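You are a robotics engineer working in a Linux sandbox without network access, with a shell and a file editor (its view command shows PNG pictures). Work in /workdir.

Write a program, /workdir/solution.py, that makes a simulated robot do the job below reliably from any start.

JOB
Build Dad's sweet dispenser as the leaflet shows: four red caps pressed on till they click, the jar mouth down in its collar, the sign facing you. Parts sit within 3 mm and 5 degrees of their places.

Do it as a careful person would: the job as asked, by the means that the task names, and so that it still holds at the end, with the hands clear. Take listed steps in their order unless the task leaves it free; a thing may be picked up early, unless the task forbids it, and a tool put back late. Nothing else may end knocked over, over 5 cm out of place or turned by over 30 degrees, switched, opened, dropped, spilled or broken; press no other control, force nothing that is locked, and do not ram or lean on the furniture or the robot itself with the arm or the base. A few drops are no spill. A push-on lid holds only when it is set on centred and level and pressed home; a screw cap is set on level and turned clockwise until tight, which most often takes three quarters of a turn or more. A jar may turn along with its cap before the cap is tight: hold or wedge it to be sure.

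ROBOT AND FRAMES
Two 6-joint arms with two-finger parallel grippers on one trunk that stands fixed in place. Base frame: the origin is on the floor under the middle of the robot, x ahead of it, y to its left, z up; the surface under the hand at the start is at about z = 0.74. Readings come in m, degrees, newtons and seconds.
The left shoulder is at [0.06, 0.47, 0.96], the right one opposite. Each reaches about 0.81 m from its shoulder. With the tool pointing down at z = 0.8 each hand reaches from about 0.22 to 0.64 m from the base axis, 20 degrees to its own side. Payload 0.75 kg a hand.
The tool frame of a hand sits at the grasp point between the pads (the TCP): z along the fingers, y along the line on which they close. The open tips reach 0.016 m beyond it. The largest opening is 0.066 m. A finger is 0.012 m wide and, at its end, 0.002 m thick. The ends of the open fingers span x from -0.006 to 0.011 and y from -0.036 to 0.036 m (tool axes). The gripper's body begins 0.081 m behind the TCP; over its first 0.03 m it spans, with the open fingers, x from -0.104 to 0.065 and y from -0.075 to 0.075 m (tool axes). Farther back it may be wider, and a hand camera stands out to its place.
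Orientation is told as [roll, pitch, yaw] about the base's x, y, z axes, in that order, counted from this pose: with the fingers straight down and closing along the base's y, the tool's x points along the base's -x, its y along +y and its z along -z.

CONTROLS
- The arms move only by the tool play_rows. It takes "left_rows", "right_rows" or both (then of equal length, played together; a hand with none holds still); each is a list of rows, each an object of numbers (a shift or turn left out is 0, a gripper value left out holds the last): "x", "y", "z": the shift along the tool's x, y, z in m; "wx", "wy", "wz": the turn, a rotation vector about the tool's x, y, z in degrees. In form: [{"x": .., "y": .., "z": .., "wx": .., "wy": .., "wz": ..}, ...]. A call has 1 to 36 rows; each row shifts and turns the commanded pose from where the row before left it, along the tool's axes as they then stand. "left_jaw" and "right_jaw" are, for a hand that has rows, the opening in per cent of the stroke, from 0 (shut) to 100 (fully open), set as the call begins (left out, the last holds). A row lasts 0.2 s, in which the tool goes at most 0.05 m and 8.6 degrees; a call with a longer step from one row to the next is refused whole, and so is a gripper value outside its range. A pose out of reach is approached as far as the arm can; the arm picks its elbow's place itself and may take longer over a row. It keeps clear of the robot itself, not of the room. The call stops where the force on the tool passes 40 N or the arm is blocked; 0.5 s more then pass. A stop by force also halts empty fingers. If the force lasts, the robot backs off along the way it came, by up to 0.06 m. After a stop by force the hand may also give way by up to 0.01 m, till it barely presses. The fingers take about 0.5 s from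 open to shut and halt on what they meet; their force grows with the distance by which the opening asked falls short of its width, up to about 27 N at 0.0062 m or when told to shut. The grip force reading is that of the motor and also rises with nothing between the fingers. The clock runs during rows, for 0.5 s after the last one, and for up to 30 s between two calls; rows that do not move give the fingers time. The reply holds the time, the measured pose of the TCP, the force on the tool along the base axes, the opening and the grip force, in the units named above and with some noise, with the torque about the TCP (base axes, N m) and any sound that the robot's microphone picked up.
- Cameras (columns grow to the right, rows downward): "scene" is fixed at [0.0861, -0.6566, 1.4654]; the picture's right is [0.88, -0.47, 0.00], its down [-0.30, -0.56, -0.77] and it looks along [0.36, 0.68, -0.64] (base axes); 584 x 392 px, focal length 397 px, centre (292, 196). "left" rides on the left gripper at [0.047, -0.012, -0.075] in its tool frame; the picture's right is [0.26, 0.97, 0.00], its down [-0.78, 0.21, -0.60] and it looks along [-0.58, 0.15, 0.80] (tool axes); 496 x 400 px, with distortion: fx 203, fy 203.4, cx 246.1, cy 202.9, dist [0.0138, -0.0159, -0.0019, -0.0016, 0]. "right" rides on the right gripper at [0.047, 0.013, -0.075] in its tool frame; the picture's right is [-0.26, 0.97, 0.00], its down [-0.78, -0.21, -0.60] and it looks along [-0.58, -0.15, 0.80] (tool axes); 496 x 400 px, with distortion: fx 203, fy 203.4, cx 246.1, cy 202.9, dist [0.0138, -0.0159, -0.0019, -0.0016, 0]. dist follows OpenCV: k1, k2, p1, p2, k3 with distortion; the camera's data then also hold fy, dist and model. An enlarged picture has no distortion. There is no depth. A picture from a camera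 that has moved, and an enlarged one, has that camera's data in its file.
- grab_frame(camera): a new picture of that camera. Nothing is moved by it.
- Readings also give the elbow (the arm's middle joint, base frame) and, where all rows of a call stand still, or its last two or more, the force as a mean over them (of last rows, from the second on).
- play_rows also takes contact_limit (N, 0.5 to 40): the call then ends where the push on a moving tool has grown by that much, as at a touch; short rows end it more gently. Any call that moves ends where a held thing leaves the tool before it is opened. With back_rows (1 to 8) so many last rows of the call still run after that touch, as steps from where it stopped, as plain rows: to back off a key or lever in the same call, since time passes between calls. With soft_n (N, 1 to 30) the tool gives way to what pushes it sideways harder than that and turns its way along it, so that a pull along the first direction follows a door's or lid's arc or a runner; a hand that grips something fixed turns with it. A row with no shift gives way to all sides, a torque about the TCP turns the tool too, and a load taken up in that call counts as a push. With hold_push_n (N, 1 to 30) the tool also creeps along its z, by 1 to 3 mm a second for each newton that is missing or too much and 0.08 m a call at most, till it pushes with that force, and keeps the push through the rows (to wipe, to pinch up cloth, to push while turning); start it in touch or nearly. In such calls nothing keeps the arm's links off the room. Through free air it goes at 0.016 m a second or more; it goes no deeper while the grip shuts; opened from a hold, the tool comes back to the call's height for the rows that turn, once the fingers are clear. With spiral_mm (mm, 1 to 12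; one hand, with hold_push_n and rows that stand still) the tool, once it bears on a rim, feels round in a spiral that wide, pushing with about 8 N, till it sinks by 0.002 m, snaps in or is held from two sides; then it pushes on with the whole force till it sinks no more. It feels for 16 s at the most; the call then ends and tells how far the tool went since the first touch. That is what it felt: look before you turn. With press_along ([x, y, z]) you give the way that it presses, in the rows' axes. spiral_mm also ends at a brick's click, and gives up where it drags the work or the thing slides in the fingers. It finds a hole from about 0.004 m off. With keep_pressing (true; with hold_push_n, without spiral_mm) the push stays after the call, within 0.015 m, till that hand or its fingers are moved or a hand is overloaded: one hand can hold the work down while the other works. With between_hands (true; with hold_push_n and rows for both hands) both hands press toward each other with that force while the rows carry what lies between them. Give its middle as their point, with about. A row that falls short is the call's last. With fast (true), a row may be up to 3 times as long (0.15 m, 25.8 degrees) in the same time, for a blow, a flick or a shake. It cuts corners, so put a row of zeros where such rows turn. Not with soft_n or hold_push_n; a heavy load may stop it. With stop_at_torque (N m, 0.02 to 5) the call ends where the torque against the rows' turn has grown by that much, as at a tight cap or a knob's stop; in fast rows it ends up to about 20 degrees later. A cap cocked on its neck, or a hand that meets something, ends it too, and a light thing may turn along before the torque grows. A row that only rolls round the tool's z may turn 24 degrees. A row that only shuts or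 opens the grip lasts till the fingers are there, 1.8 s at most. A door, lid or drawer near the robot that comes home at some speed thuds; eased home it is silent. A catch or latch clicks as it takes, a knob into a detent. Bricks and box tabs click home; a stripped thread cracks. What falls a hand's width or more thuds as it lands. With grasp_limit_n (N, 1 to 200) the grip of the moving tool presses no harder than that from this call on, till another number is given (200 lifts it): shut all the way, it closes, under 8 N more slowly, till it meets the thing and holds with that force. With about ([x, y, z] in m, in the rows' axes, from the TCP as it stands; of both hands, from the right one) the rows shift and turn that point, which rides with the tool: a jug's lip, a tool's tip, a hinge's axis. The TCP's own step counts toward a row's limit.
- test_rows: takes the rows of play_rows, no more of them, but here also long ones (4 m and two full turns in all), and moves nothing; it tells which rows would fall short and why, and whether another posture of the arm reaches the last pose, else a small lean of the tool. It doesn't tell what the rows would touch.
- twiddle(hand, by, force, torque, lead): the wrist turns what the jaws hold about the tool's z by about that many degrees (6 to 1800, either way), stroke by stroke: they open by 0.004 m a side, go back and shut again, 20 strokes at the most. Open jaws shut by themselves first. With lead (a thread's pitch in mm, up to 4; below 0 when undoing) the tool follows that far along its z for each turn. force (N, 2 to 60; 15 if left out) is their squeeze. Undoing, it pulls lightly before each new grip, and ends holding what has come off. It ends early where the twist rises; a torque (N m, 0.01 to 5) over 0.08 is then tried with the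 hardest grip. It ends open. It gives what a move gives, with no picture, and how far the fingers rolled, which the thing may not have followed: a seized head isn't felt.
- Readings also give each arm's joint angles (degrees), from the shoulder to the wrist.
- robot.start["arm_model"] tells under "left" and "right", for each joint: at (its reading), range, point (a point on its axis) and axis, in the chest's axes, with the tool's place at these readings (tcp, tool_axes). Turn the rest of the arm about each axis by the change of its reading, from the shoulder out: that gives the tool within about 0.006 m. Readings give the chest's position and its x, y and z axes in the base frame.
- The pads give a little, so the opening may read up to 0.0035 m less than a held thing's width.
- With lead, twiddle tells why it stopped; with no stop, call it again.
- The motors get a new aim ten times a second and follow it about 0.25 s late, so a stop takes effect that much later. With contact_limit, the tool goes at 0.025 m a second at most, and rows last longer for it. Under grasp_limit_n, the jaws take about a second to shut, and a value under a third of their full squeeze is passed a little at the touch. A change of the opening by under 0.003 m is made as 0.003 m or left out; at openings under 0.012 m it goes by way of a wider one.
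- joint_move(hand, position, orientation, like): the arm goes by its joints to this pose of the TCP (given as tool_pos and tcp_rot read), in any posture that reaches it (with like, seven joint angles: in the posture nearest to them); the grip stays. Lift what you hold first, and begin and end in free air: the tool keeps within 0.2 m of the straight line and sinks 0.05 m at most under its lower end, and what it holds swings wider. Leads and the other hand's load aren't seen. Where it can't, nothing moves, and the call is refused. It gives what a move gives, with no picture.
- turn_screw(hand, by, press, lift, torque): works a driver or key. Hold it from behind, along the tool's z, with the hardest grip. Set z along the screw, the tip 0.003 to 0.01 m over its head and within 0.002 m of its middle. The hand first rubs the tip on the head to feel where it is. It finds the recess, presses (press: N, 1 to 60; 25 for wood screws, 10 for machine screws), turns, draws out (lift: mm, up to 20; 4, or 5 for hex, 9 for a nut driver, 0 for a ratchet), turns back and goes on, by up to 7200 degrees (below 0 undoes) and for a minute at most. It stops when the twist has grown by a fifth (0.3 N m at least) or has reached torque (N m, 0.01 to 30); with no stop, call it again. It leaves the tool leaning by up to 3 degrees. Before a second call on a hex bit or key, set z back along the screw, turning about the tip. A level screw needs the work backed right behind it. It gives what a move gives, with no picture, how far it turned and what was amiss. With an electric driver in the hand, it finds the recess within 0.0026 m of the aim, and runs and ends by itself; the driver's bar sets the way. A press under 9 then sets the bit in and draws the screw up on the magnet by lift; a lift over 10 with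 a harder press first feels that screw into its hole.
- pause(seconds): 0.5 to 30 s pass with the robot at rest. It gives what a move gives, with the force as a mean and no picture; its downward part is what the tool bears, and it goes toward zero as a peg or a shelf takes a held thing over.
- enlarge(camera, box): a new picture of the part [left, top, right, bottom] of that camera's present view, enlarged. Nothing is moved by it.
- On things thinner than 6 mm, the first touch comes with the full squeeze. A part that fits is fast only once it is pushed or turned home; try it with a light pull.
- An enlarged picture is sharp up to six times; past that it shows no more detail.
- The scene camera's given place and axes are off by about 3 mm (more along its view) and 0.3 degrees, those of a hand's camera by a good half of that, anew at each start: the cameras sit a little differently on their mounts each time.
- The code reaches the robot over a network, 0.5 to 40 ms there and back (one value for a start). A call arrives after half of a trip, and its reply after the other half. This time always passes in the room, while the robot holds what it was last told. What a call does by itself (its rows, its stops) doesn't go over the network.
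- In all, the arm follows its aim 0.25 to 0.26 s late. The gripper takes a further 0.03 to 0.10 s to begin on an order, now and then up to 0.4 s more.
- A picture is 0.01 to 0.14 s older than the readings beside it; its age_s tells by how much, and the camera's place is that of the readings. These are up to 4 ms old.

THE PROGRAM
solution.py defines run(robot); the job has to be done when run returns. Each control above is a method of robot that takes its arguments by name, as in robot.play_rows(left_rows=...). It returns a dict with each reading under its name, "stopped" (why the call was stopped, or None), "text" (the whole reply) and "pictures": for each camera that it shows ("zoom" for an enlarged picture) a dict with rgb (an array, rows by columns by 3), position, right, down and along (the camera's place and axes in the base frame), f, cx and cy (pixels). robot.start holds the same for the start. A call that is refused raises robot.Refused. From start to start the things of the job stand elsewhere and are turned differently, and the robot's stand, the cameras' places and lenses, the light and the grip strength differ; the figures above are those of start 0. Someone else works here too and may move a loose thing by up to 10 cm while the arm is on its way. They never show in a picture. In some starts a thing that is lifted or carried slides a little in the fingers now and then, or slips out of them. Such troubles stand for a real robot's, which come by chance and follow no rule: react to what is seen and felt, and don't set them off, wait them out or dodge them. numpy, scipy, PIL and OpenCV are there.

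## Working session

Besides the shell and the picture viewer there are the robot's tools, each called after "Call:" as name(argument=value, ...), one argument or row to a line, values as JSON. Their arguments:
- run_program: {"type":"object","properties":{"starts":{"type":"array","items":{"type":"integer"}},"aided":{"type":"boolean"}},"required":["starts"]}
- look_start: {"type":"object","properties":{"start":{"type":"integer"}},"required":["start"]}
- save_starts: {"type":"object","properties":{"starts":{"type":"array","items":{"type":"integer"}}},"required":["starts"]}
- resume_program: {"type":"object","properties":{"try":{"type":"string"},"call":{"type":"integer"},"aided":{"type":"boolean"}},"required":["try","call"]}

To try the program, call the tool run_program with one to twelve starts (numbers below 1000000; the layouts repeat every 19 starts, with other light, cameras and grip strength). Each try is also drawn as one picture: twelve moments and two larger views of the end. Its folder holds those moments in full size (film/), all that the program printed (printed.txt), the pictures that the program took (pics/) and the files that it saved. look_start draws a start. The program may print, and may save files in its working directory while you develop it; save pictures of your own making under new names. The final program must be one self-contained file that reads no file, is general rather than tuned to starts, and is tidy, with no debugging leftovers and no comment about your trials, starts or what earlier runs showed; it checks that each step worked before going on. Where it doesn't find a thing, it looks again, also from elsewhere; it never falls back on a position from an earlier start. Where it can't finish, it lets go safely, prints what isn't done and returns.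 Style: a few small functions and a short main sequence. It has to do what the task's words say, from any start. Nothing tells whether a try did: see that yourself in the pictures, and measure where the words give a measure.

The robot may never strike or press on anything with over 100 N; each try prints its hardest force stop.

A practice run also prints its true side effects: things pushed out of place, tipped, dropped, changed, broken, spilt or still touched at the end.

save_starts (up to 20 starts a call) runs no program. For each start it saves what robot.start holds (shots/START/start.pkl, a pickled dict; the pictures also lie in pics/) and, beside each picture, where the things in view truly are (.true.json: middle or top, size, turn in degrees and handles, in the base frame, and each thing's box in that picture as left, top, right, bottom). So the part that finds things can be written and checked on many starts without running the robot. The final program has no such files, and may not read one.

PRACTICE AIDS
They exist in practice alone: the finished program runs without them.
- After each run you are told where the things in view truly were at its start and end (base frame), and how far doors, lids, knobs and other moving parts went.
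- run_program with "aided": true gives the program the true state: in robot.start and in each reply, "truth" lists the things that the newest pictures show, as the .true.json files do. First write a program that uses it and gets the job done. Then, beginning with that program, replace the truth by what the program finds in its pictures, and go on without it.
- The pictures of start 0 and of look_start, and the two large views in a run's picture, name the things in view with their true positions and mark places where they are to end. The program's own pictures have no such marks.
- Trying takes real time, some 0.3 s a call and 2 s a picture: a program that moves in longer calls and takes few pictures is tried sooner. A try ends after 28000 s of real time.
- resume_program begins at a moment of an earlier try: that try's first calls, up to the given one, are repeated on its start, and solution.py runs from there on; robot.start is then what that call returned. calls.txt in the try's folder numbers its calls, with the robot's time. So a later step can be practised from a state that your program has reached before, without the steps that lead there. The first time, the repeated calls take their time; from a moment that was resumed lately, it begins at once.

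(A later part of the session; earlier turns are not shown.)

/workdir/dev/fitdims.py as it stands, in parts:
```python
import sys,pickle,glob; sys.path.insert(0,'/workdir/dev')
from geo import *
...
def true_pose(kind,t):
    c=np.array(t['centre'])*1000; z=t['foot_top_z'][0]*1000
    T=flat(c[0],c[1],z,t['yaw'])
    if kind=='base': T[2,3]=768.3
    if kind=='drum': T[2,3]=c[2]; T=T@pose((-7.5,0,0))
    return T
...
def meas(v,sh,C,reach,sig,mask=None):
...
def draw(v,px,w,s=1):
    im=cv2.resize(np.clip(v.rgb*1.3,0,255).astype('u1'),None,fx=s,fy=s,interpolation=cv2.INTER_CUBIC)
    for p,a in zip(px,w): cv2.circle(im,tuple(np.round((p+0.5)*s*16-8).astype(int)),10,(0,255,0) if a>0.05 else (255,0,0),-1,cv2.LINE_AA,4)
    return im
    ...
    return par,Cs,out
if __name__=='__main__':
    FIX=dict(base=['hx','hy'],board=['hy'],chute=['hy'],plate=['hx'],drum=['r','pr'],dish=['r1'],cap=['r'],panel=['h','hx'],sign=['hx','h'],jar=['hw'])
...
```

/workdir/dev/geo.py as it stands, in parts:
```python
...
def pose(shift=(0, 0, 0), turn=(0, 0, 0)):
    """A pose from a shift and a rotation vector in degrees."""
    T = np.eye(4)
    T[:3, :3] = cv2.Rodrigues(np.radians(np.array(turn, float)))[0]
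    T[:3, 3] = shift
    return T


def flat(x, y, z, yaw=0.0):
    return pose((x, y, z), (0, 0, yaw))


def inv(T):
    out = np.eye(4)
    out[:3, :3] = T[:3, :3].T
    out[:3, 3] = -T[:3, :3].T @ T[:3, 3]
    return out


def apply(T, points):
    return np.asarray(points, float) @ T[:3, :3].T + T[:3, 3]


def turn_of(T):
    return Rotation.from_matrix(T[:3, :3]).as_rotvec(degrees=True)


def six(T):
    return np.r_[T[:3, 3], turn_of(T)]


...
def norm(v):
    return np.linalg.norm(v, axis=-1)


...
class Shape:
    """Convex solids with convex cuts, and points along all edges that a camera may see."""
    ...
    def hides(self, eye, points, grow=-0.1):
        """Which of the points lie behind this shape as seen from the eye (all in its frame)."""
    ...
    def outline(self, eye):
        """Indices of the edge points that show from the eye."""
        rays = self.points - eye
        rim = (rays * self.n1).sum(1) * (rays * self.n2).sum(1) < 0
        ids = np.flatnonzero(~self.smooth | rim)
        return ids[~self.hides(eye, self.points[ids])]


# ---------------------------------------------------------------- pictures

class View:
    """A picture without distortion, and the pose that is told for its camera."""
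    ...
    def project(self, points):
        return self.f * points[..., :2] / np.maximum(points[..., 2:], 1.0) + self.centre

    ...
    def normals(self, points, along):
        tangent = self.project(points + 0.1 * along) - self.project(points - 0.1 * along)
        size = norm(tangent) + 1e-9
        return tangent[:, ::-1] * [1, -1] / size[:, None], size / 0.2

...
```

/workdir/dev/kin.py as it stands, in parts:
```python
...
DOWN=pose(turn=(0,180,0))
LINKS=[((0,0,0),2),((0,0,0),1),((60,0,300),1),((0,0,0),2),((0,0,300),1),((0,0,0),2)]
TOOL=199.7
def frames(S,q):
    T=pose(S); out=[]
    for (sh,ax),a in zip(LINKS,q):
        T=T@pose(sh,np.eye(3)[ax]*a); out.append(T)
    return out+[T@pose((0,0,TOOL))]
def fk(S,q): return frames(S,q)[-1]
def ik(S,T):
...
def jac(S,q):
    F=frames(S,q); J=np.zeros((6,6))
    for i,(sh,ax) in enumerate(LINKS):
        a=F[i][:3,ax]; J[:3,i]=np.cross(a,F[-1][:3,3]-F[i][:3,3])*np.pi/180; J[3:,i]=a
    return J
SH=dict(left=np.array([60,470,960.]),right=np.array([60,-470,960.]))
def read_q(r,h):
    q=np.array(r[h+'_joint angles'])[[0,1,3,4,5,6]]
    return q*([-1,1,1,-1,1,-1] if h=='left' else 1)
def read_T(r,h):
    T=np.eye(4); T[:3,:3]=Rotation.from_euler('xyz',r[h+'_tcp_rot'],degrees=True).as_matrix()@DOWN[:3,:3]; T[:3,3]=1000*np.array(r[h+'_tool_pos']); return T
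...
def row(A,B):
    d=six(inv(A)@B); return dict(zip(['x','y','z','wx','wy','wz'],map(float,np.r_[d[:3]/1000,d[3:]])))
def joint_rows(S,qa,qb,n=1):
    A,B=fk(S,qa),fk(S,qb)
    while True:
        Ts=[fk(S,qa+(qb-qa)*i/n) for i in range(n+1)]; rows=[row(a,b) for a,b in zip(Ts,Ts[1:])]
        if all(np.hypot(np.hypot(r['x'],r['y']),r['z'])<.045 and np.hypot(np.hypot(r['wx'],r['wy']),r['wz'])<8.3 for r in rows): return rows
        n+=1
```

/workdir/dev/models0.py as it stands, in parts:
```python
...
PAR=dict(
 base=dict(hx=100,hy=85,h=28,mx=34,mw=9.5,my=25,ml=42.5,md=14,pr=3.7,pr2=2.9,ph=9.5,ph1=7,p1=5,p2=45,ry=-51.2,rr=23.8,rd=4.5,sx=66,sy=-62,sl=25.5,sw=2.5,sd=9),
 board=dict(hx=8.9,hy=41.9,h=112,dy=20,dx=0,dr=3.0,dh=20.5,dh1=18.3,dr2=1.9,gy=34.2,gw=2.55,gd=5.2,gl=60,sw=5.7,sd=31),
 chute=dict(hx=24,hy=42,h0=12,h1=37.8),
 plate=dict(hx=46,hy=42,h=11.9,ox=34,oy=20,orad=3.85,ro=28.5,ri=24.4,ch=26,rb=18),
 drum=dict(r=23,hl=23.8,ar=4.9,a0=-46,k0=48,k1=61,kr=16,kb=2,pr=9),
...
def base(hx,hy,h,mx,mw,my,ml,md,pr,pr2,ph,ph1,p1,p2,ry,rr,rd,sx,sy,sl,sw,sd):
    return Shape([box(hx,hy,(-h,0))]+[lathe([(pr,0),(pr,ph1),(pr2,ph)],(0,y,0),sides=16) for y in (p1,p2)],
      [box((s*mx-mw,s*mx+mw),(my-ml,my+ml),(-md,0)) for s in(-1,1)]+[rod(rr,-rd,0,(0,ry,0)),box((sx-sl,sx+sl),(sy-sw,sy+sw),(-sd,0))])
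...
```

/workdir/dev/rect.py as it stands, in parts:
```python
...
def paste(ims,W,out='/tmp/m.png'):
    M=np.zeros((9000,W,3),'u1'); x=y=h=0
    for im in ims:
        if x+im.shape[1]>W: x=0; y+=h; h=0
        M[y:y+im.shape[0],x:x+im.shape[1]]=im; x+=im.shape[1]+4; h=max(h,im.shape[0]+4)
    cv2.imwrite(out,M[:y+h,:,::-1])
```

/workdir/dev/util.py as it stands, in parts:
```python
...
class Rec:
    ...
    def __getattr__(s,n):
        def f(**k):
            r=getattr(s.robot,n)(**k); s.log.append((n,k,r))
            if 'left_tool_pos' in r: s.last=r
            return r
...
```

View /tmp/m.png

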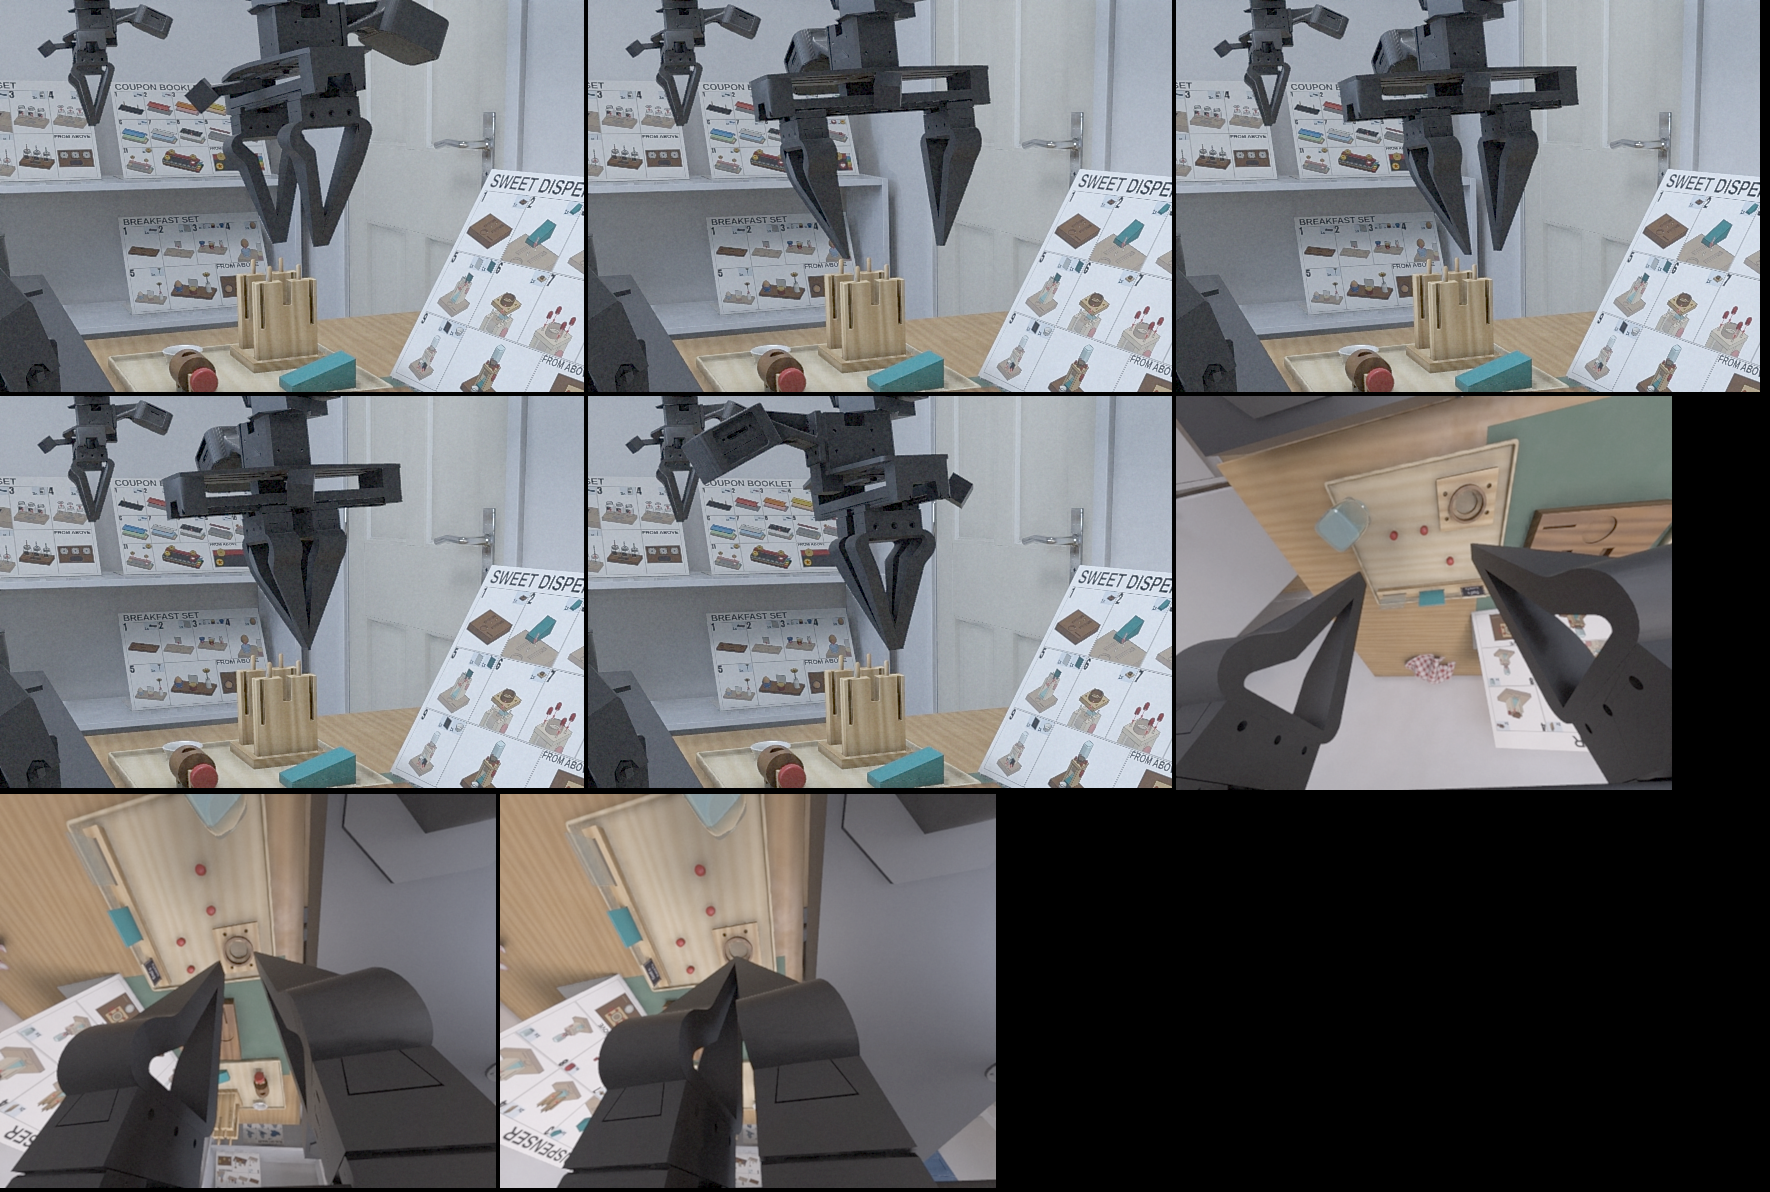

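```bash
cd /workdir; cat > dev/sysid.py <<'E'
import sys,pickle; sys.path.insert(0,'/workdir/dev')
from kin import *
import models0 as M, fitdims as F
from rect import paste
np.set_printoptions(precision=1,suppress=True,linewidth=200)
def fingers(gap):
    g=gap/2; out=[]
    for s in(-1,1):
        out.append(np.array([(x,s*(g+y),z) for z,xs,ys in[(17,(-8,8),(-1,4)),(-50,(-29,29),(2,32)),(-81,(-22,22),(3,32))] for x in xs for y in ys],float))
    return Shape(out)
def search(v,sh,C,fmask,reach=70):
    t=cv2.GaussianBlur(v.tone,(0,0),2.0); gx=cv2.Sobel(t,-1,1,0)/8; gy=cv2.Sobel(t,-1,0,1)/8; best=[]
    for roll in(-6,-4,-2,0,2,4,6):
      for k in (0.96,1,1.04):
        C1=pose(turn=C[:3,3]/norm(C[:3,3])*roll)@C; C1[:3,3]*=k
        ids=sh.outline(inv(C1)[:3,3])[::4]; P=apply(C1,sh.points[ids]); px=v.project(P); n,_=v.normals(P,sh.along[ids]@C1[:3,:3].T)
        s=np.arange(-reach,reach+1,3); S=np.stack(np.meshgrid(s,s),-1).reshape(-1,2)
        q=np.clip(np.round(px[None]+S[:,None]).astype(int),0,v.size-1)
        r=norm(gx[q[...,1],q[...,0]]*n[:,0,None]+gy[q[...,1],q[...,0]]*n[:,1,None])*~fmask[q[...,1],q[...,0]]
        sc=np.minimum(r,3).mean(1); b=S[sc.argmax()]
        a=C1[:3,3]/norm(C1[:3,3]); c=C1[:3,3]+np.r_[b*C1[2,3]/v.f,0]; c/=norm(c)
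        best.append((sc.max(),pose(turn=np.degrees(np.cross(a,c)))@C1))
    return max(best,key=lambda b:b[0])[1]
def fit(v,sh,C,mask):
    for sig in[8,6,5,4,3,3,2,2,1.5,1,1,1]:
        ids,px,n,r,w,G,J=F.meas(v,sh,C,int(2*sig+2),sig,lambda P:mask(apply(C,P)))
        H=J.T@(J*w[:,None])+1e-2*np.eye(6); d=np.linalg.solve(H,J.T@(w*r)); C=C@pose(d[:3],d[3:])
    return C,px,w,r
if __name__=='__main__':
    L=pickle.load(open(sys.argv[1],'rb')); sh=M.base(**M.PAR['base']); fg=fingers(66)
    tr=L[0][2]['truth']; tr=tr['things'] if isinstance(tr,dict) else tr
    B=F.true_pose('base',[t for t in tr if 'oak' in t['name']][0]); out=[]; ims=[]; prev=None
    for n,k,r in L:
        if 'left_tool_pos' in r: last=r
        if n!='enlarge': continue
        h=k['camera']
        if h=='scene': break
        v=View(r['pictures']['zoom']); m=inv(read_T(last,h))@v.told
        mask=lambda P:~fg.hides(m[:3,3],apply(m,P),1.0)
        yy,xx=np.mgrid[:400:4,:496:4]; rays=np.c_[(np.c_[xx.ravel(),yy.ravel()]-v.centre)/v.f,np.ones(xx.size)]*300
        fm=cv2.resize((~mask(rays)).reshape(xx.shape).astype('u1'),(496,400))>0
        C=search(v,sh,inv(v.told)@B,fm); C,px,w,res=fit(v,sh,C,mask)
        cam=B@inv(C); tool=cam@inv(m); rd=read_T(last,h); q=read_q(last,h)
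        qt=ik(SH[h],tool); qr=ik(SH[h],rd)
        print(h[0],q.round(0),'dp',tool[:3,3]-rd[:3,3],'dr',turn_of(tool@inv(rd)),'dq',qt-qr,'q %.2f'%np.mean(w>0.05))
        out.append(dict(h=h,cam=cam,told=v.told,rd=rd,q=qr,m=m,good=np.mean(w>.05),f=last[h+'_contact_force'],tq=last[h+'_wrist_torque'])); ims.append(F.draw(v,px,w))
    pickle.dump(out,open(sys.argv[1].replace('log.pkl','sysid.pkl'),'wb')); paste(ims[::8],1500)
E
python3 dev/sysid.py runs/007_start7/log.pkl | awk 'NR%2==0'
```

```text
l [-69.  12.  91.  19.  69. -54.] dp [-6.1 -2.6 -2.5] dr [-1.3  0.9 -3.7] dq [-0.  -1.1  1.9 -1.7 -2.8  3.4] q 0.99
l [-70.  27.  64.   3. 100. -54.] dp [-7.3 -3.4 -2.4] dr [-2.6  1.6 -3.6] dq [-0.2 -1.4  2.5 -1.8 -3.1  3.4] q 0.98
l [-55.  16.  76.   2.  80. -26.] dp [-3.9 -4.  -0.3] dr [-2.2 -0.2 -3.5] dq [ 0.1 -1.2  2.  -1.7 -2.8  3.6] q 0.99
l [-62.  31.  64.  15.  77.  16.] dp [-3.7 -3.  -2.5] dr [-1.8  0.6 -3.9] dq [ 0.2 -1.4  2.8 -1.9 -3.6  3.6] q 0.97
l [-61.   4.  91.  -4.  79. -33.] dp [-5.2 -3.7  0. ] dr [-2.7 -0.  -3.3] dq [-0.1 -1.2  1.8 -1.8 -2.7  3.6] q 0.98
l [-64.  16.  88.   9.  69. -62.] dp [-5.6 -3.9 -1.5] dr [-1.8  0.5 -3.4] dq [-0.1 -0.9  1.6 -1.7 -2.6  3.5] q 0.98
l [-46.  34.  50. -12.  94.   8.] dp [-1.2 -3.7 -0.2] dr [-3.2 -0.7 -3.3] dq [ 0.3 -1.5  3.  -1.9 -3.4  4.3] q 0.99
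l [-77.  32.  63.  16.  88. -26.] dp [-6.4 -3.  -2.8] dr [-1.4  1.7 -4. ] dq [-0.1 -1.3  2.4 -1.8 -3.1  3.4] q 0.98
l [-47.  26.  72.  -9.  64.  45.] dp [-0.1 -2.8  0.9] dr [-2.4 -1.4 -2.8] dq [ 0.4 -1.   2.1 -2.2 -3.1  4.4] q 0.99
l [-68.  22.  68.   8.  87. -85.] dp [-5.7 -4.3 -1. ] dr [-1.8  1.  -3.8] dq [-0.  -1.   1.6 -1.9 -2.4  3.5] q 0.99
l [-72.  31.  59.   7.  95.  30.] dp [-4.7 -4.1 -1.4] dr [-2.3  1.8 -3.9] dq [ 0.2 -1.2  2.  -2.2 -2.9  3.8] q 0.93
r [ 61. -11. 114.  -6.  66.  24.] dp [4.8 1.1 2.1] dr [-3.7 -4.7  4.2] dq [ 2.6  0.9 -0.9 -5.9  1.  -0.4] q 0.95
r [ 48.  -5. 112.  12.  50.  85.] dp [-0.9  4.8 -3.1] dr [-4.6 -4.2  4.7] dq [ 3.   1.3 -1.6 -6.6  1.   0.4] q 0.97
r [ 68.   3. 106.  -8.  56. 102.] dp [1.3 7.6 1. ] dr [-3.2 -5.   4.7] dq [ 2.6  1.6 -1.8 -5.9  1.3 -0.6] q 0.97
r [ 52.  26.  59.  -8. 105. -16.] dp [5.1 0.7 3.6] dr [-4.3 -3.4  2.3] dq [ 1.9  1.8 -2.8 -5.6  2.2 -1.5] q 0.95
r [ 64. -20. 124. -10.  69. -17.] dp [9.2 0.2 4.2] dr [-3.5 -4.7  4.4] dq [ 2.2  0.9 -0.8 -5.8  0.9 -0.9] q 0.97
r [51.  3. 93. -4. 93. 43.] dp [11.1 69.   9. ] dr [-8.7 -2.7  2.5] dq [  7.8  16.2 -22.8  -6.2  12.8   4.1] q 0.52
r [ 60.  -4. 104.  -3.  82.  60.] dp [5.7 5.8 5.1] dr [-4.3 -4.   3.8] dq [ 3.   2.3 -3.2 -5.6  2.7 -0.1] q 0.99
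r [ 48.  -8. 107.  -6.  85. -40.] dp [ 8.3 -3.1  3.8] dr [-4.6 -3.7  3.8] dq [ 2.3  0.8 -0.9 -5.9  1.  -0.9] q 0.97
r [60.  3. 96. -4. 83. -9.] dp [7.1 0.  2.3] dr [-3.7 -4.3  3.9] dq [ 2.1  1.1 -1.4 -5.7  1.3 -1.1] q 0.93
r [ 62.  -8. 102. -16.  86.  15.] dp [6.7 1.7 5.9] dr [-3.8 -4.5  3.2] dq [ 2.5  1.  -1.  -5.7  1.1 -0.7] q 0.92
r [ 33.  -8. 109.  23.  74.  74.] dp [-0.9  0.1 -5. ] dr [-5.2 -3.3  4.2] dq [ 3.5  0.9 -1.4 -6.4  0.7  0.7] q 0.90
```

```bash
cd /workdir; cat > dev/errfit.py <<'E'
import sys,pickle; sys.path.insert(0,'/workdir/dev')
from kin import *
from scipy.optimize import least_squares
np.set_printoptions(precision=2,suppress=True,linewidth=200)
D=pickle.load(open(sys.argv[1],'rb'))
def grav(S,q):
    F=frames(S,q); ms=[(F[1],(10,0,200),.8),(F[2],(0,0,110),.8),(F[3],(0,0,250),.1),(F[4],(0,0,50),.3),(F[5],(-15,0,100),.6)]
    t=np.zeros(6)
    for i,(sh,ax) in enumerate(LINKS):
        for k,(T,c,m) in enumerate(ms):
            if k+1>=i: t[i]+=np.cross(apply(T,c)-F[i][:3,3],[0,0,-9.81e-3*m])@F[i][:3,ax]
    return t
def fkg(S,q,geo):
    T=pose(S)
    for i,((sh,ax),a) in enumerate(zip(LINKS,q)): T=T@pose(np.array(sh)+geo[i],np.eye(3)[ax]*a)
    return T@pose((0,0,TOOL))
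for h in SH:
    d=[x for x in D if x['h']==h and x['good']>.85]; S=SH[h]
    for x in d: x['g']=grav(S,x['q'])
    for name,use in [('off+mount+world',[0,1,2]),('+grav',[0,1,2,3]),('+sign',[0,1,2,3,4]),('+scale',[0,1,2,5]),('+grav+scale',[0,1,2,3,5]),('+geo',[0,1,2,3,6])]:
        sig=np.r_[[5]*6,[3,3,3,.3,.3,.3],[10,10,10,.3,.3,.5],[2]*6,[1]*6,[3]*6,[5]*18]
        on=np.concatenate([np.full(6 if i<6 else 18,i in use) for i in range(7)])
        def res(p,full=True):
            z=np.zeros(len(on)); z[on]=p; out=[]
            for x in d:
                q=x['q']+z[:6]+z[18:24]*x['g']+z[24:30]*np.tanh(x['g']/.05)+z[30:36]*(x['q']-np.mean([y['q'] for y in d],0))/100
                T=pose(z[12:15]+S,z[15:18])@fkg(np.zeros(3),q,z[36:].reshape(6,3))@pose(z[6:9],z[9:12])
                out.append(six(inv(T)@x['cam']@inv(x['m'])))
            out=np.array(out)
            return np.r_[(out/[.5,.5,.5,.12,.12,.12]).ravel(),p/sig[on]] if full else (out,z)
        s=least_squares(res,np.zeros(on.sum()),loss='soft_l1'); o,z=res(s.x,False)
        print(h,name,'rms',o.std(0),'|',*[z[6*i:6*i+(6 if i<6 else 18)] for i in use])
E
python3 dev/errfit.py runs/007_start7/sysid.pkl
```

```text
left off+mount+world rms [0.48 0.53 0.56 0.12 0.11 0.06] | [ 0.22 -0.05  0.23 -1.76 -2.22  3.85] [ 1.24  0.66  1.62 -0.09 -0.16  0.01] [-3.94  3.08  2.22  0.    0.27  0.  ]
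left +grav rms [0.48 0.53 0.55 0.12 0.11 0.06] | [ 0.22 -0.1  -0.05 -1.76 -2.2   3.86] [ 1.26  0.65  1.46 -0.09 -0.16  0.01] [-3.9   3.03  2.    0.02  0.27  0.  ] [ 0.    0.    0.07 -0.03 -0.17  0.09]
left +sign rms [0.47 0.52 0.56 0.12 0.11 0.06] | [ 0.21 -0.1   0.01 -1.76 -2.2   3.85] [ 1.27  0.65  1.43 -0.09 -0.16  0.01] [-3.78  2.99  1.94  0.    0.26  0.  ] [-0.    0.    0.06 -0.33 -0.21  0.09] [-0.   -0.    0.    0.06  0.   -0.  ]
left +scale rms [0.41 0.5  0.52 0.12 0.11 0.06] | [ 0.21 -0.24  0.16 -1.71 -2.03  3.84] [ 1.11  0.57  1.95 -0.09 -0.18  0.01] [-3.8   2.71  1.36  0.06  0.35  0.  ] [0.34 0.55 0.46 0.15 0.27 0.09]
left +grav+scale rms [0.39 0.49 0.52 0.12 0.11 0.06] | [ 0.22 -0.32 -0.14 -1.69 -2.07  3.86] [ 0.97  0.56  2.1  -0.08 -0.21  0.01] [-3.96  2.87  1.89  0.05  0.33  0.  ] [-0.    0.02  0.08  0.45  0.12 -0.51] [0.31 0.4  0.53 0.67 0.45 0.09]
left +geo rms [0.37 0.48 0.5  0.11 0.11 0.06] | [ 0.32 -0.57  0.08 -1.67 -2.1   3.96] [ 1.04  0.55  0.44 -0.09 -0.17  0.01] [-3.89  4.2  -0.03  0.01  0.38  0.  ] [-0.    0.03  0.07 -0.06 -0.17  0.36] [-0.92  0.99 -0.01  0.73 -0.35 -0.01  0.03 -0.35  0.76 -1.79 -0.35  0.9   1.31 -0.22  0.9  -0.19 -0.22  1.23]
right off+mount+world rms [0.42 1.06 0.9  0.21 0.11 0.1 ] | [ 1.25  0.13 -0.21 -5.7   0.37 -1.78] [ 3.88 -0.03 -2.2   0.04 -0.   -0.01] [-1.68  7.96  0.78 -0.48  0.29  0.01]
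right +grav rms [0.39 1.12 0.88 0.2  0.11 0.09] | [ 1.2  -0.09  0.01 -5.67  0.36 -1.83] [ 3.94 -0.05 -2.2   0.05  0.   -0.01] [-1.14  8.94  0.62 -0.36  0.18  0.01] [ 0.    0.03 -0.    0.31 -0.02 -0.2 ]
right +sign rms [0.39 1.09 0.88 0.21 0.11 0.09] | [ 1.2  -0.06  0.04 -5.67  0.33 -1.83] [ 3.95 -0.07 -2.17  0.05  0.01 -0.01] [-1.17  8.95  0.75 -0.35  0.17  0.01] [ 0.    0.03 -0.01  0.08 -0.19  0.04] [-0.   -0.    0.    0.04  0.03 -0.03]
right +scale rms [0.41 1.1  0.87 0.2  0.1  0.09] | [ 1.2   0.09 -0.14 -5.68  0.44 -1.84] [ 3.87 -0.03 -1.76  0.06  0.   -0.01] [-1.48  8.76  0.73 -0.4   0.23  0.01] [ 0.12  0.68  0.41 -0.28  0.22  0.02]
right +grav+scale rms [0.42 1.09 0.85 0.2  0.1  0.09] | [ 1.19 -0.   -0.64 -5.69  0.43 -1.85] [ 3.74 -0.02 -1.62  0.06 -0.02 -0.01] [-1.6   8.7   1.06 -0.38  0.22  0.01] [ 0.    0.03  0.13  0.53 -0.03 -0.24] [0.08 0.42 0.46 0.29 0.31 0.01]
right +geo rms [0.43 0.88 0.86 0.19 0.1  0.09] | [ 1.13 -0.13 -0.09 -5.7   0.39 -1.9 ] [ 3.59  0.17 -0.98  0.07 -0.01 -0.01] [-2.12  5.89 -1.76 -0.28  0.17  0.01] [ 0.    0.03  0.06  0.57 -0.41 -0.17] [-0.52  1.32 -0.43  1.06  0.35 -0.43  0.12  0.35  0.66 -5.86  0.35  0.53  5.07 -0.15  0.53 -0.21 -0.15 -3.03]
```

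```bash
cd /workdir
cat > solution.py <<'E'
import sys; sys.path.insert(0,'/workdir/dev')
from util import Rec
from kin import *
import pickle
def run(robot):
    rb=Rec(robot); h='right'; S=SH[h]; out=[]
    cmd=ik(S,read_T(rb.last,h))
    def go(q,tag):
        nonlocal cmd
        r=rb.play_rows(**{h+'_rows':joint_rows(S,cmd,q)}); cmd=q
        out.append((tag,q,r))
    q0=ik(S,flat(380,-80,950)@DOWN); go(q0,'go')
    for j in range(6):
        go(q0-3*np.eye(6)[j],'pre'); go(q0,'pre')
        for i in range(6): go(cmd+0.1*np.eye(6)[j],j)
        for i in range(26): go(cmd-0.1*np.eye(6)[j],j)
        for i in range(20): go(cmd+0.1*np.eye(6)[j],j)
    pickle.dump(out,open('steps.pkl','wb'))
E
cat > dev/plot.py <<'E'
import numpy as np, cv2
def plot(series,w=500,h=260,title=''):
    im=np.full((h,w,3),255,'u1'); xs=np.concatenate([s[0] for s in series]); ys=np.concatenate([s[1] for s in series])
    x0,x1,y0,y1=xs.min(),xs.max(),ys.min(),ys.max(); x1+=1e-9; y1+=1e-9
    cols=[(0,0,0),(220,0,0),(0,150,0),(0,0,220),(200,120,0),(150,0,150),(0,150,150)]
    P=lambda x,y:(int(40+(x-x0)/(x1-x0)*(w-50)),int(h-20-(y-y0)/(y1-y0)*(h-35)))
    for y in np.linspace(y0,y1,5): cv2.line(im,P(x0,y),P(x1,y),(220,220,220)); cv2.putText(im,'%.2f'%y,(0,P(x0,y)[1]),0,.35,(0,0,0))
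    for x in np.linspace(x0,x1,5): cv2.putText(im,'%.1f'%x,(P(x,y0)[0]-15,h-4),0,.35,(0,0,0))
    for s,c in zip(series,cols):
        pts=[P(x,y) for x,y in zip(s[0],s[1])]
        if len(s)<3: cv2.polylines(im,[np.array(pts)],False,c,1,cv2.LINE_AA)
        for p in pts: cv2.circle(im,p,2,c,-1)
    cv2.putText(im,title,(45,11),0,.4,(0,0,0)); return im
E
```

```text
(no output)
```

Call:
run_program(
  starts=[7],
)

```text
start 7: the program ran to its end; ended at 239 s after 325 calls; force stops 0; side effects: none; picture: runs/008_start7/film.png
truly, at the start (base frame, m): oak dispenser base middle [0.426, -0.079, 0.759], turned -95.0 degrees; sweet chute middle [0.452, 0.13, 0.765], turned -89.0 degrees; grooved side board middle [0.45, 0.245, 0.816], turned -89.0 degrees; grooved side board middle [0.448, 0.315, 0.816], turned -89.0 degrees; dosing drum middle [0.306, 0.16, 0.773], turned -89.0 degrees; dispenser panel middle [0.48, -0.37, 0.78], turned -90.0 degrees; acrylic pane middle [0.48, -0.462, 0.78], turned -90.0 degrees; collared top plate middle [0.3, -0.29, 0.759], turned -90.0 degrees; upturned glass jar middle [0.286, -0.485, 0.793], turned 28.0 degrees; sweet dish middle [0.327, 0.321, 0.755], turned -107.0 degrees; chalkboard sign middle [0.48, -0.278, 0.773], turned -90.0 degrees; dowel cap middle [0.41, -0.262, 0.754], turned -90.0 degrees; dowel cap middle [0.336, -0.367, 0.754], turned 124.0 degrees; dowel cap middle [0.41, -0.322, 0.754], turned -90.0 degrees; dowel cap middle [0.337, -0.427, 0.754], turned -82.0 degrees; fittings tray middle [0.375, -0.37, 0.751], turned -90.0 degrees
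truly, at the end (base frame, m): oak dispenser base middle [0.426, -0.079, 0.759], turned -95.0 degrees; sweet chute middle [0.452, 0.13, 0.765], turned -89.0 degrees; grooved side board middle [0.45, 0.245, 0.816], turned -89.0 degrees; grooved side board middle [0.448, 0.315, 0.816], turned -89.0 degrees; dosing drum middle [0.306, 0.16, 0.773], turned -89.0 degrees; dispenser panel middle [0.48, -0.37, 0.78], turned -90.0 degrees; acrylic pane middle [0.48, -0.462, 0.78], turned -90.0 degrees; collared top plate middle [0.3, -0.29, 0.759], turned -90.0 degrees; upturned glass jar middle [0.286, -0.485, 0.793], turned 28.0 degrees; sweet dish middle [0.327, 0.321, 0.755], turned -107.0 degrees; chalkboard sign middle [0.48, -0.278, 0.773], turned -90.0 degrees; dowel cap middle [0.41, -0.262, 0.754], turned -90.0 degrees; dowel cap middle [0.336, -0.367, 0.754], turned 124.0 degrees; dowel cap middle [0.41, -0.322, 0.754], turned -90.0 degrees; dowel cap middle [0.337, -0.427, 0.754], turned -82.0 degrees; sweet dispenser leaflet middle [0.668, -0.056, 0.873], turned -86.0 degrees
```

```bash
cd /workdir; python3 - <<'E'
import sys,pickle,glob; sys.path.insert(0,'dev')
from kin import *; from plot import plot; from rect import paste
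np.set_printoptions(precision=2,suppress=True,linewidth=200)
O=pickle.load(open(sorted(glob.glob('runs/*/steps.pkl'))[-1],'rb')); h='right'; S=SH[h]; ims=[]
for j in range(6):
    o=[x for x in O if x[0]==j]; c=np.array([x[1] for x in o]); m=np.array([ik(S,read_T(x[2],h)) for x in o]); mq=np.array([read_q(x[2],h) for x in o])
    tau=np.array([jac(S,q).T@np.r_[np.array(x[2][h+'_contact_force'])*1e-3*180/np.pi,x[2][h+'_wrist_torque']] for x,q in zip(o,m)])
    n=np.arange(len(o)); ims.append(plot([(n,c[:,j]-c[0,j]),(n,m[:,j]-c[0,j]),(n,mq[:,j]-c[0,j])],title=f'joint {j} cmd/ik/read'))
    e=c[:,j]-m[:,j]; A=np.c_[e,np.ones(len(e))]; k=np.linalg.lstsq(A,tau[:,j],rcond=None)[0]; print(j,'tau=',k,'rms',np.std(A@k-tau[:,j]).round(3),'range',tau[:,j].min().round(2),tau[:,j].max().round(2))
paste(ims,1520)
L=pickle.load(open('runs/007_start7/log.pkl','rb'))
E
```

```text
0 tau= [-0.82  0.05] rms 0.222 range -0.63 0.79
1 tau= [-0.98 -0.29] rms 0.785 range -1.69 2.39
2 tau= [-7.37  2.36] rms 1.853 range -2.96 4.4
3 tau= [-0.19  0.05] rms 0.093 range -0.27 0.17
4 tau= [-3.55 -0.61] rms 0.681 range -2.07 2.44
5 tau= [-0.22 -0.01] rms 0.042 range -0.14 0.13
```

View /tmp/m.png

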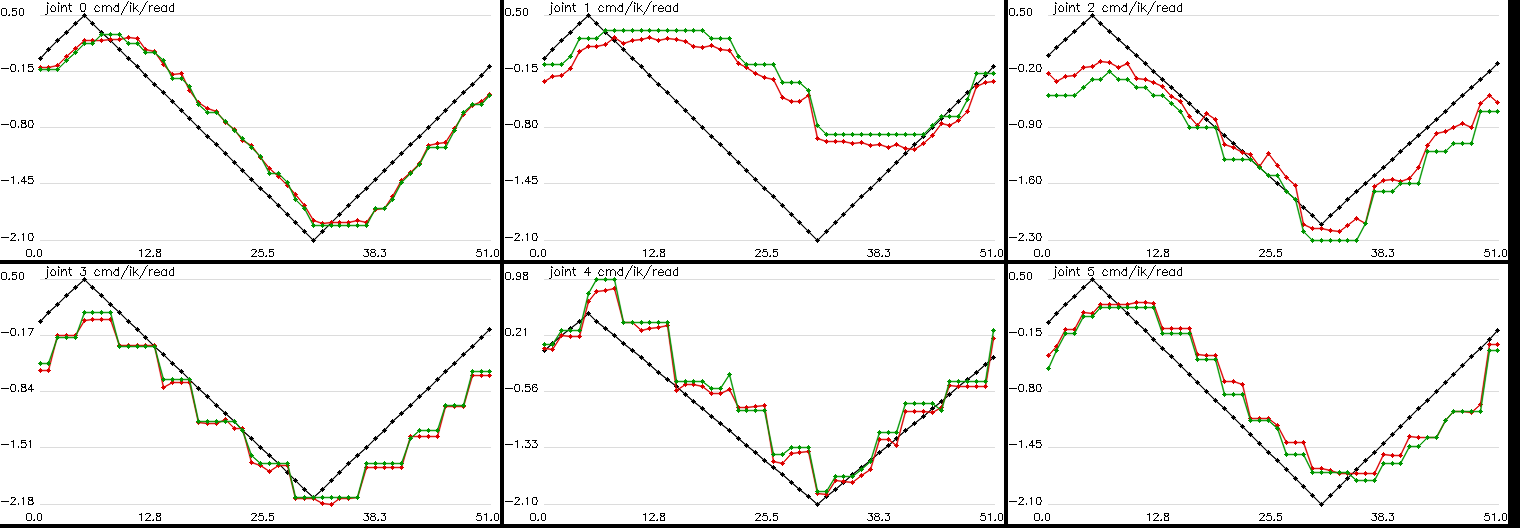

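```bash
cd /workdir; python3 - <<'E'
import sys,pickle,glob; sys.path.insert(0,'dev')
from kin import *; from plot import plot; from rect import paste
np.set_printoptions(precision=2,suppress=True,linewidth=200)
O=pickle.load(open('runs/008_start7/steps.pkl','rb')); h='right'; S=SH[h]; ims=[]
for j in range(6):
    o=[x for x in O if x[0]==j]; c=np.array([x[1] for x in o]); m=np.array([ik(S,read_T(x[2],h)) for x in o]); mq=np.array([read_q(x[2],h) for x in o])
    tau=np.array([jac(S,q).T@np.r_[np.array(x[2][h+'_contact_force'])*1e-3*180/np.pi,x[2][h+'_wrist_torque']] for x,q in zip(o,m)])
    n=np.arange(len(o)); ims.append(plot([(n,tau[:,j]/np.abs(tau[:,j]).max()),(n[1:],np.diff(mq[:,j]))],title=f'joint {j} tau/{np.abs(tau[:,j]).max():.2f} (black), step (red)'))
    if j in(3,4):
        P=np.array([read_T(x[2],h)[:3,3]-fk(S,x[1])[:3,3] for x in o]); ims.append(plot([(n,P[:,k]) for k in range(3)],title=f'j{j} tcp err xyz'))
    if j==4: ims.append(plot([(n,mq[:,k]-mq[0,k]) for k in range(6)],title=f'j{j} all joints'))
paste(ims,1520)
E
```

```text
(no output)
```

View /tmp/m.png

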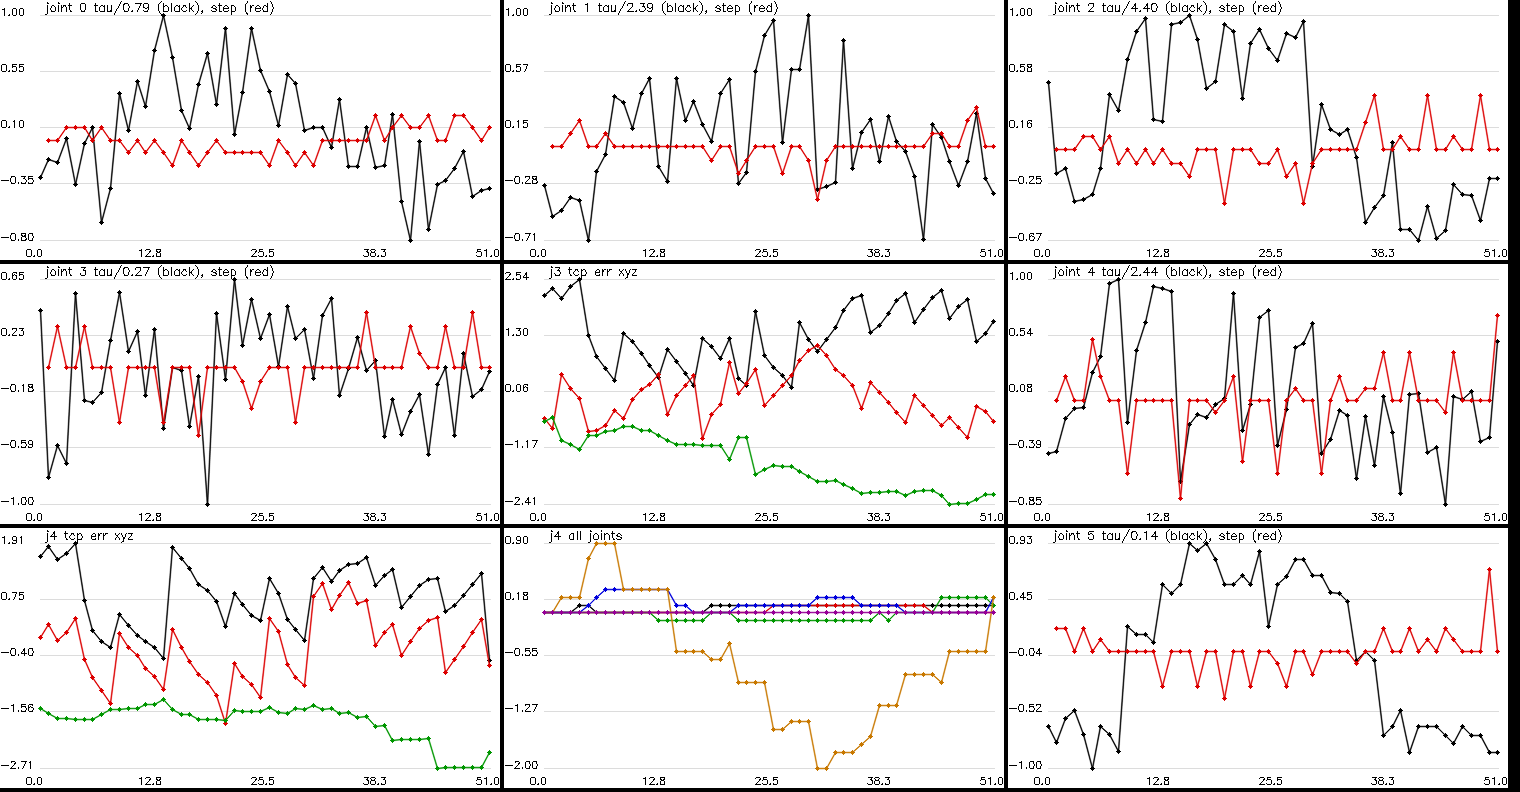

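```bash
cd /workdir
cat > solution.py <<'E'
import sys; sys.path.insert(0,'/workdir/dev')
from util import Rec
from kin import *
import pickle
np.set_printoptions(precision=2,suppress=True,linewidth=200)
def run(robot):
    rb=Rec(robot); h='right'; S=SH[h]; out=[]; rng=np.random.default_rng(0)
    cmd=read_T(rb.last,h)
    def play(Ts,**k):
        nonlocal cmd
        rows=[]
        for T in Ts: rows.append(row(cmd,T)); cmd=T
        r=rb.play_rows(**{h+'_rows':rows},**k); return read_T(r,h)
    def err(T,G): return np.r_[T[:3,3]-G[:3,3],turn_of(T@inv(G))]
    G0=flat(380,-80,900)@DOWN; q0=ik(S,G0); qa=ik(S,cmd)
    play([fk(S,qa+(q0-qa)*t) for t in np.linspace(0,1,9)[1:]])
    up=lambda G,z:pose((0,0,z))@G
    def dith(G,amp,dec):
        q=ik(S,G); return [fk(S,q+amp*a*(-1)**i) for i,a in enumerate(dec)]+[G]
    A=np.array([.6,1,.8,.8,.8,.8])
    strat={'direct':lambda G:[G],
      'up8 fast':lambda G:[up(G,8),up(G,8),G],
      'up8 slow':lambda G:[up(G,8),up(G,8)]+[up(G,z) for z in(6,4,2,0)],
      'joint-same-side':lambda G:[fk(S,ik(S,G)-1.5*A)]*2+[G],
      'dither':lambda G:dith(G,A,[2,1.6,1.3,1,.8,.6,.4]),
      'dither small':lambda G:dith(G,A,[1,.8,.6,.5,.4]),
      'dither slow':lambda G:[T for T in dith(G,A,[1.3,1,.8,.6,.4]) for _ in(0,1)],
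      'roll wiggle':lambda G:[G@pose(turn=(0,0,a)) for a in(1.5,-1.5,1.5,-1.5,0)],
      }
    for name,f in strat.items():
        E=[];E2=[];E3=[]
        for i in range(10):
            G=pose(rng.uniform(-2,2,3))@G0
            T=play(f(G)); E.append(err(T,G))
            T2=play([G]*3); E2.append(err(T2,T))
            T3=play([up(G,-1.5),up(G,-3)]); E3.append(err(T3,T2))
        print(f'{name:16s}',np.mean(E,0),np.std(E,0),'\n    creep',np.sqrt(np.mean(np.square(E2),0))[:3],'down3',np.mean(E3,0)[:3],np.std(E3,0)[:3])
E
```

```text
(no output)
```

Call:
run_program(
  starts=[7],
)

```text
start 7: the program crashed; ended at 132 s after 122 calls; force stops 0; side effects: none; picture: runs/009_start7/film.png
truly, at the start (base frame, m): oak dispenser base middle [0.426, -0.079, 0.759], turned -95.0 degrees; sweet chute middle [0.452, 0.13, 0.765], turned -89.0 degrees; grooved side board middle [0.45, 0.245, 0.816], turned -89.0 degrees; grooved side board middle [0.448, 0.315, 0.816], turned -89.0 degrees; dosing drum middle [0.306, 0.16, 0.773], turned -89.0 degrees; dispenser panel middle [0.48, -0.37, 0.78], turned -90.0 degrees; acrylic pane middle [0.48, -0.462, 0.78], turned -90.0 degrees; collared top plate middle [0.3, -0.29, 0.759], turned -90.0 degrees; upturned glass jar middle [0.286, -0.485, 0.793], turned 28.0 degrees; sweet dish middle [0.327, 0.321, 0.755], turned -107.0 degrees; chalkboard sign middle [0.48, -0.278, 0.773], turned -90.0 degrees; dowel cap middle [0.41, -0.262, 0.754], turned -90.0 degrees; dowel cap middle [0.336, -0.367, 0.754], turned 124.0 degrees; dowel cap middle [0.41, -0.322, 0.754], turned -90.0 degrees; dowel cap middle [0.337, -0.427, 0.754], turned -82.0 degrees; fittings tray middle [0.375, -0.37, 0.751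], turned -90.0 degrees
truly, at the end (base frame, m): oak dispenser base middle [0.426, -0.079, 0.759], turned -95.0 degrees; sweet chute middle [0.452, 0.13, 0.765], turned -89.0 degrees; grooved side board middle [0.45, 0.245, 0.816], turned -89.0 degrees; grooved side board middle [0.448, 0.315, 0.816], turned -89.0 degrees; dosing drum middle [0.306, 0.16, 0.773], turned -89.0 degrees; dispenser panel middle [0.48, -0.37, 0.78], turned -90.0 degrees; acrylic pane middle [0.48, -0.462, 0.78], turned -90.0 degrees; collared top plate middle [0.3, -0.29, 0.759], turned -90.0 degrees; upturned glass jar middle [0.286, -0.485, 0.793], turned 28.0 degrees; sweet dish middle [0.327, 0.321, 0.755], turned -107.0 degrees; chalkboard sign middle [0.48, -0.278, 0.773], turned -90.0 degrees; dowel cap middle [0.41, -0.262, 0.754], turned -90.0 degrees; dowel cap middle [0.336, -0.367, 0.754], turned 124.0 degrees; dowel cap middle [0.41, -0.322, 0.754], turned -90.0 degrees; dowel cap middle [0.337, -0.427, 0.754], turned -82.0 degrees; sweet dispenser leaflet middle [0.668, -0.056, 0.873], turned -86.0 degrees
direct           [ 0.05 -1.95 -3.24 -0.55  0.14  0.14] [1.49 1.54 2.94 0.22 0.14 0.07] 
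    creep [0.2  0.14 0.2 ] down3 [ 0.43  0.65 -0.72] [0.37 0.32 1.2 ]
up8 fast         [ 1.15 -0.06 -2.   -0.44 -0.    0.2 ] [1.32 0.8  1.28 0.17 0.12 0.  ] 
    creep [0.13 0.15 0.13] down3 [ 0.56  0.67 -0.67] [0.32 0.49 0.66]
up8 slow         [ 1.07  0.17 -1.   -0.37 -0.1   0.2 ] [1.04 0.78 1.42 0.13 0.1  0.  ] 
    creep [0.07 0.07 0.08] down3 [ 0.58  0.72 -0.88] [0.19 0.31 0.63]
joint-same-side  [ 4.95  0.11  3.4   0.15 -0.78 -0.05] [0.85 0.81 1.27 0.14 0.12 0.07] 
    creep [0.95 0.36 0.84] down3 [-0.24 -0.07 -1.6 ] [0.54 0.41 0.97]
Traceback (most recent call last):
  File "solution.py", line 34, in run
    T=play(f(G)); E.append(err(T,G))
  File "solution.py", line 13, in play
    r=rb.play_rows(**{h+'_rows':rows},**k); return read_T(r,h)
  File "/workdir/dev/util.py", line 14, in f
    r=getattr(s.robot,n)(**k); s.log.append((n,k,r))
Refused: row 2 steps farther than a row can; nothing moved
```

```bash
cd /workdir; python3 - <<'E'
s=open('solution.py').read()
a=s.index("    A=np.array"); 
s=s[:a]+'''    A=np.array([.6,1,-.8,.8,.8,.8])
    strat={
      'dither':lambda G:dith(G,A,[1.8,1.5,1.2,1,.8,.6,.4]),
      'dither long':lambda G:dith(G,A,np.linspace(1.5,.2,16)),
      'dither small':lambda G:dith(G,A,[1,.8,.6,.5,.4]),
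      'dither slow':lambda G:[T for T in dith(G,A,[1.3,1,.8,.6,.4]) for _ in(0,1)],
      'roll wiggle':lambda G:[G@pose(turn=(0,0,a)) for a in(2,-2,2,-2,2,-2,0)],
      'ramp same side':lambda G:[fk(S,ik(S,G)-a*A) for a in (2.5,2.5,2,1.5,1,.5,0)],
      'down20':lambda G:[up(G,z) for z in (20,20,16,12,8,4,0)],
      }
    for name,f in strat.items():
        E=[];E2=[];E3=[];Q=[]
        for i in range(12):
            G=pose(rng.uniform(-3,3,3))@G0
            T=play(f(G)+[G]); E.append(err(T,G)); Q.append(ik(S,T)-ik(S,G))
            T3=play([up(G,-1.5),up(G,-3)]); E3.append(err(T3,T))
        print(f'{name:16s}',np.mean(E,0)[:3],np.std(E,0)[:3],'q',np.mean(Q,0),np.std(Q,0),'down3',np.mean(E3,0)[:3],np.std(E3,0)[:3])
'''
open('solution.py','w').write(s)
E
```

```text
(no output)
```

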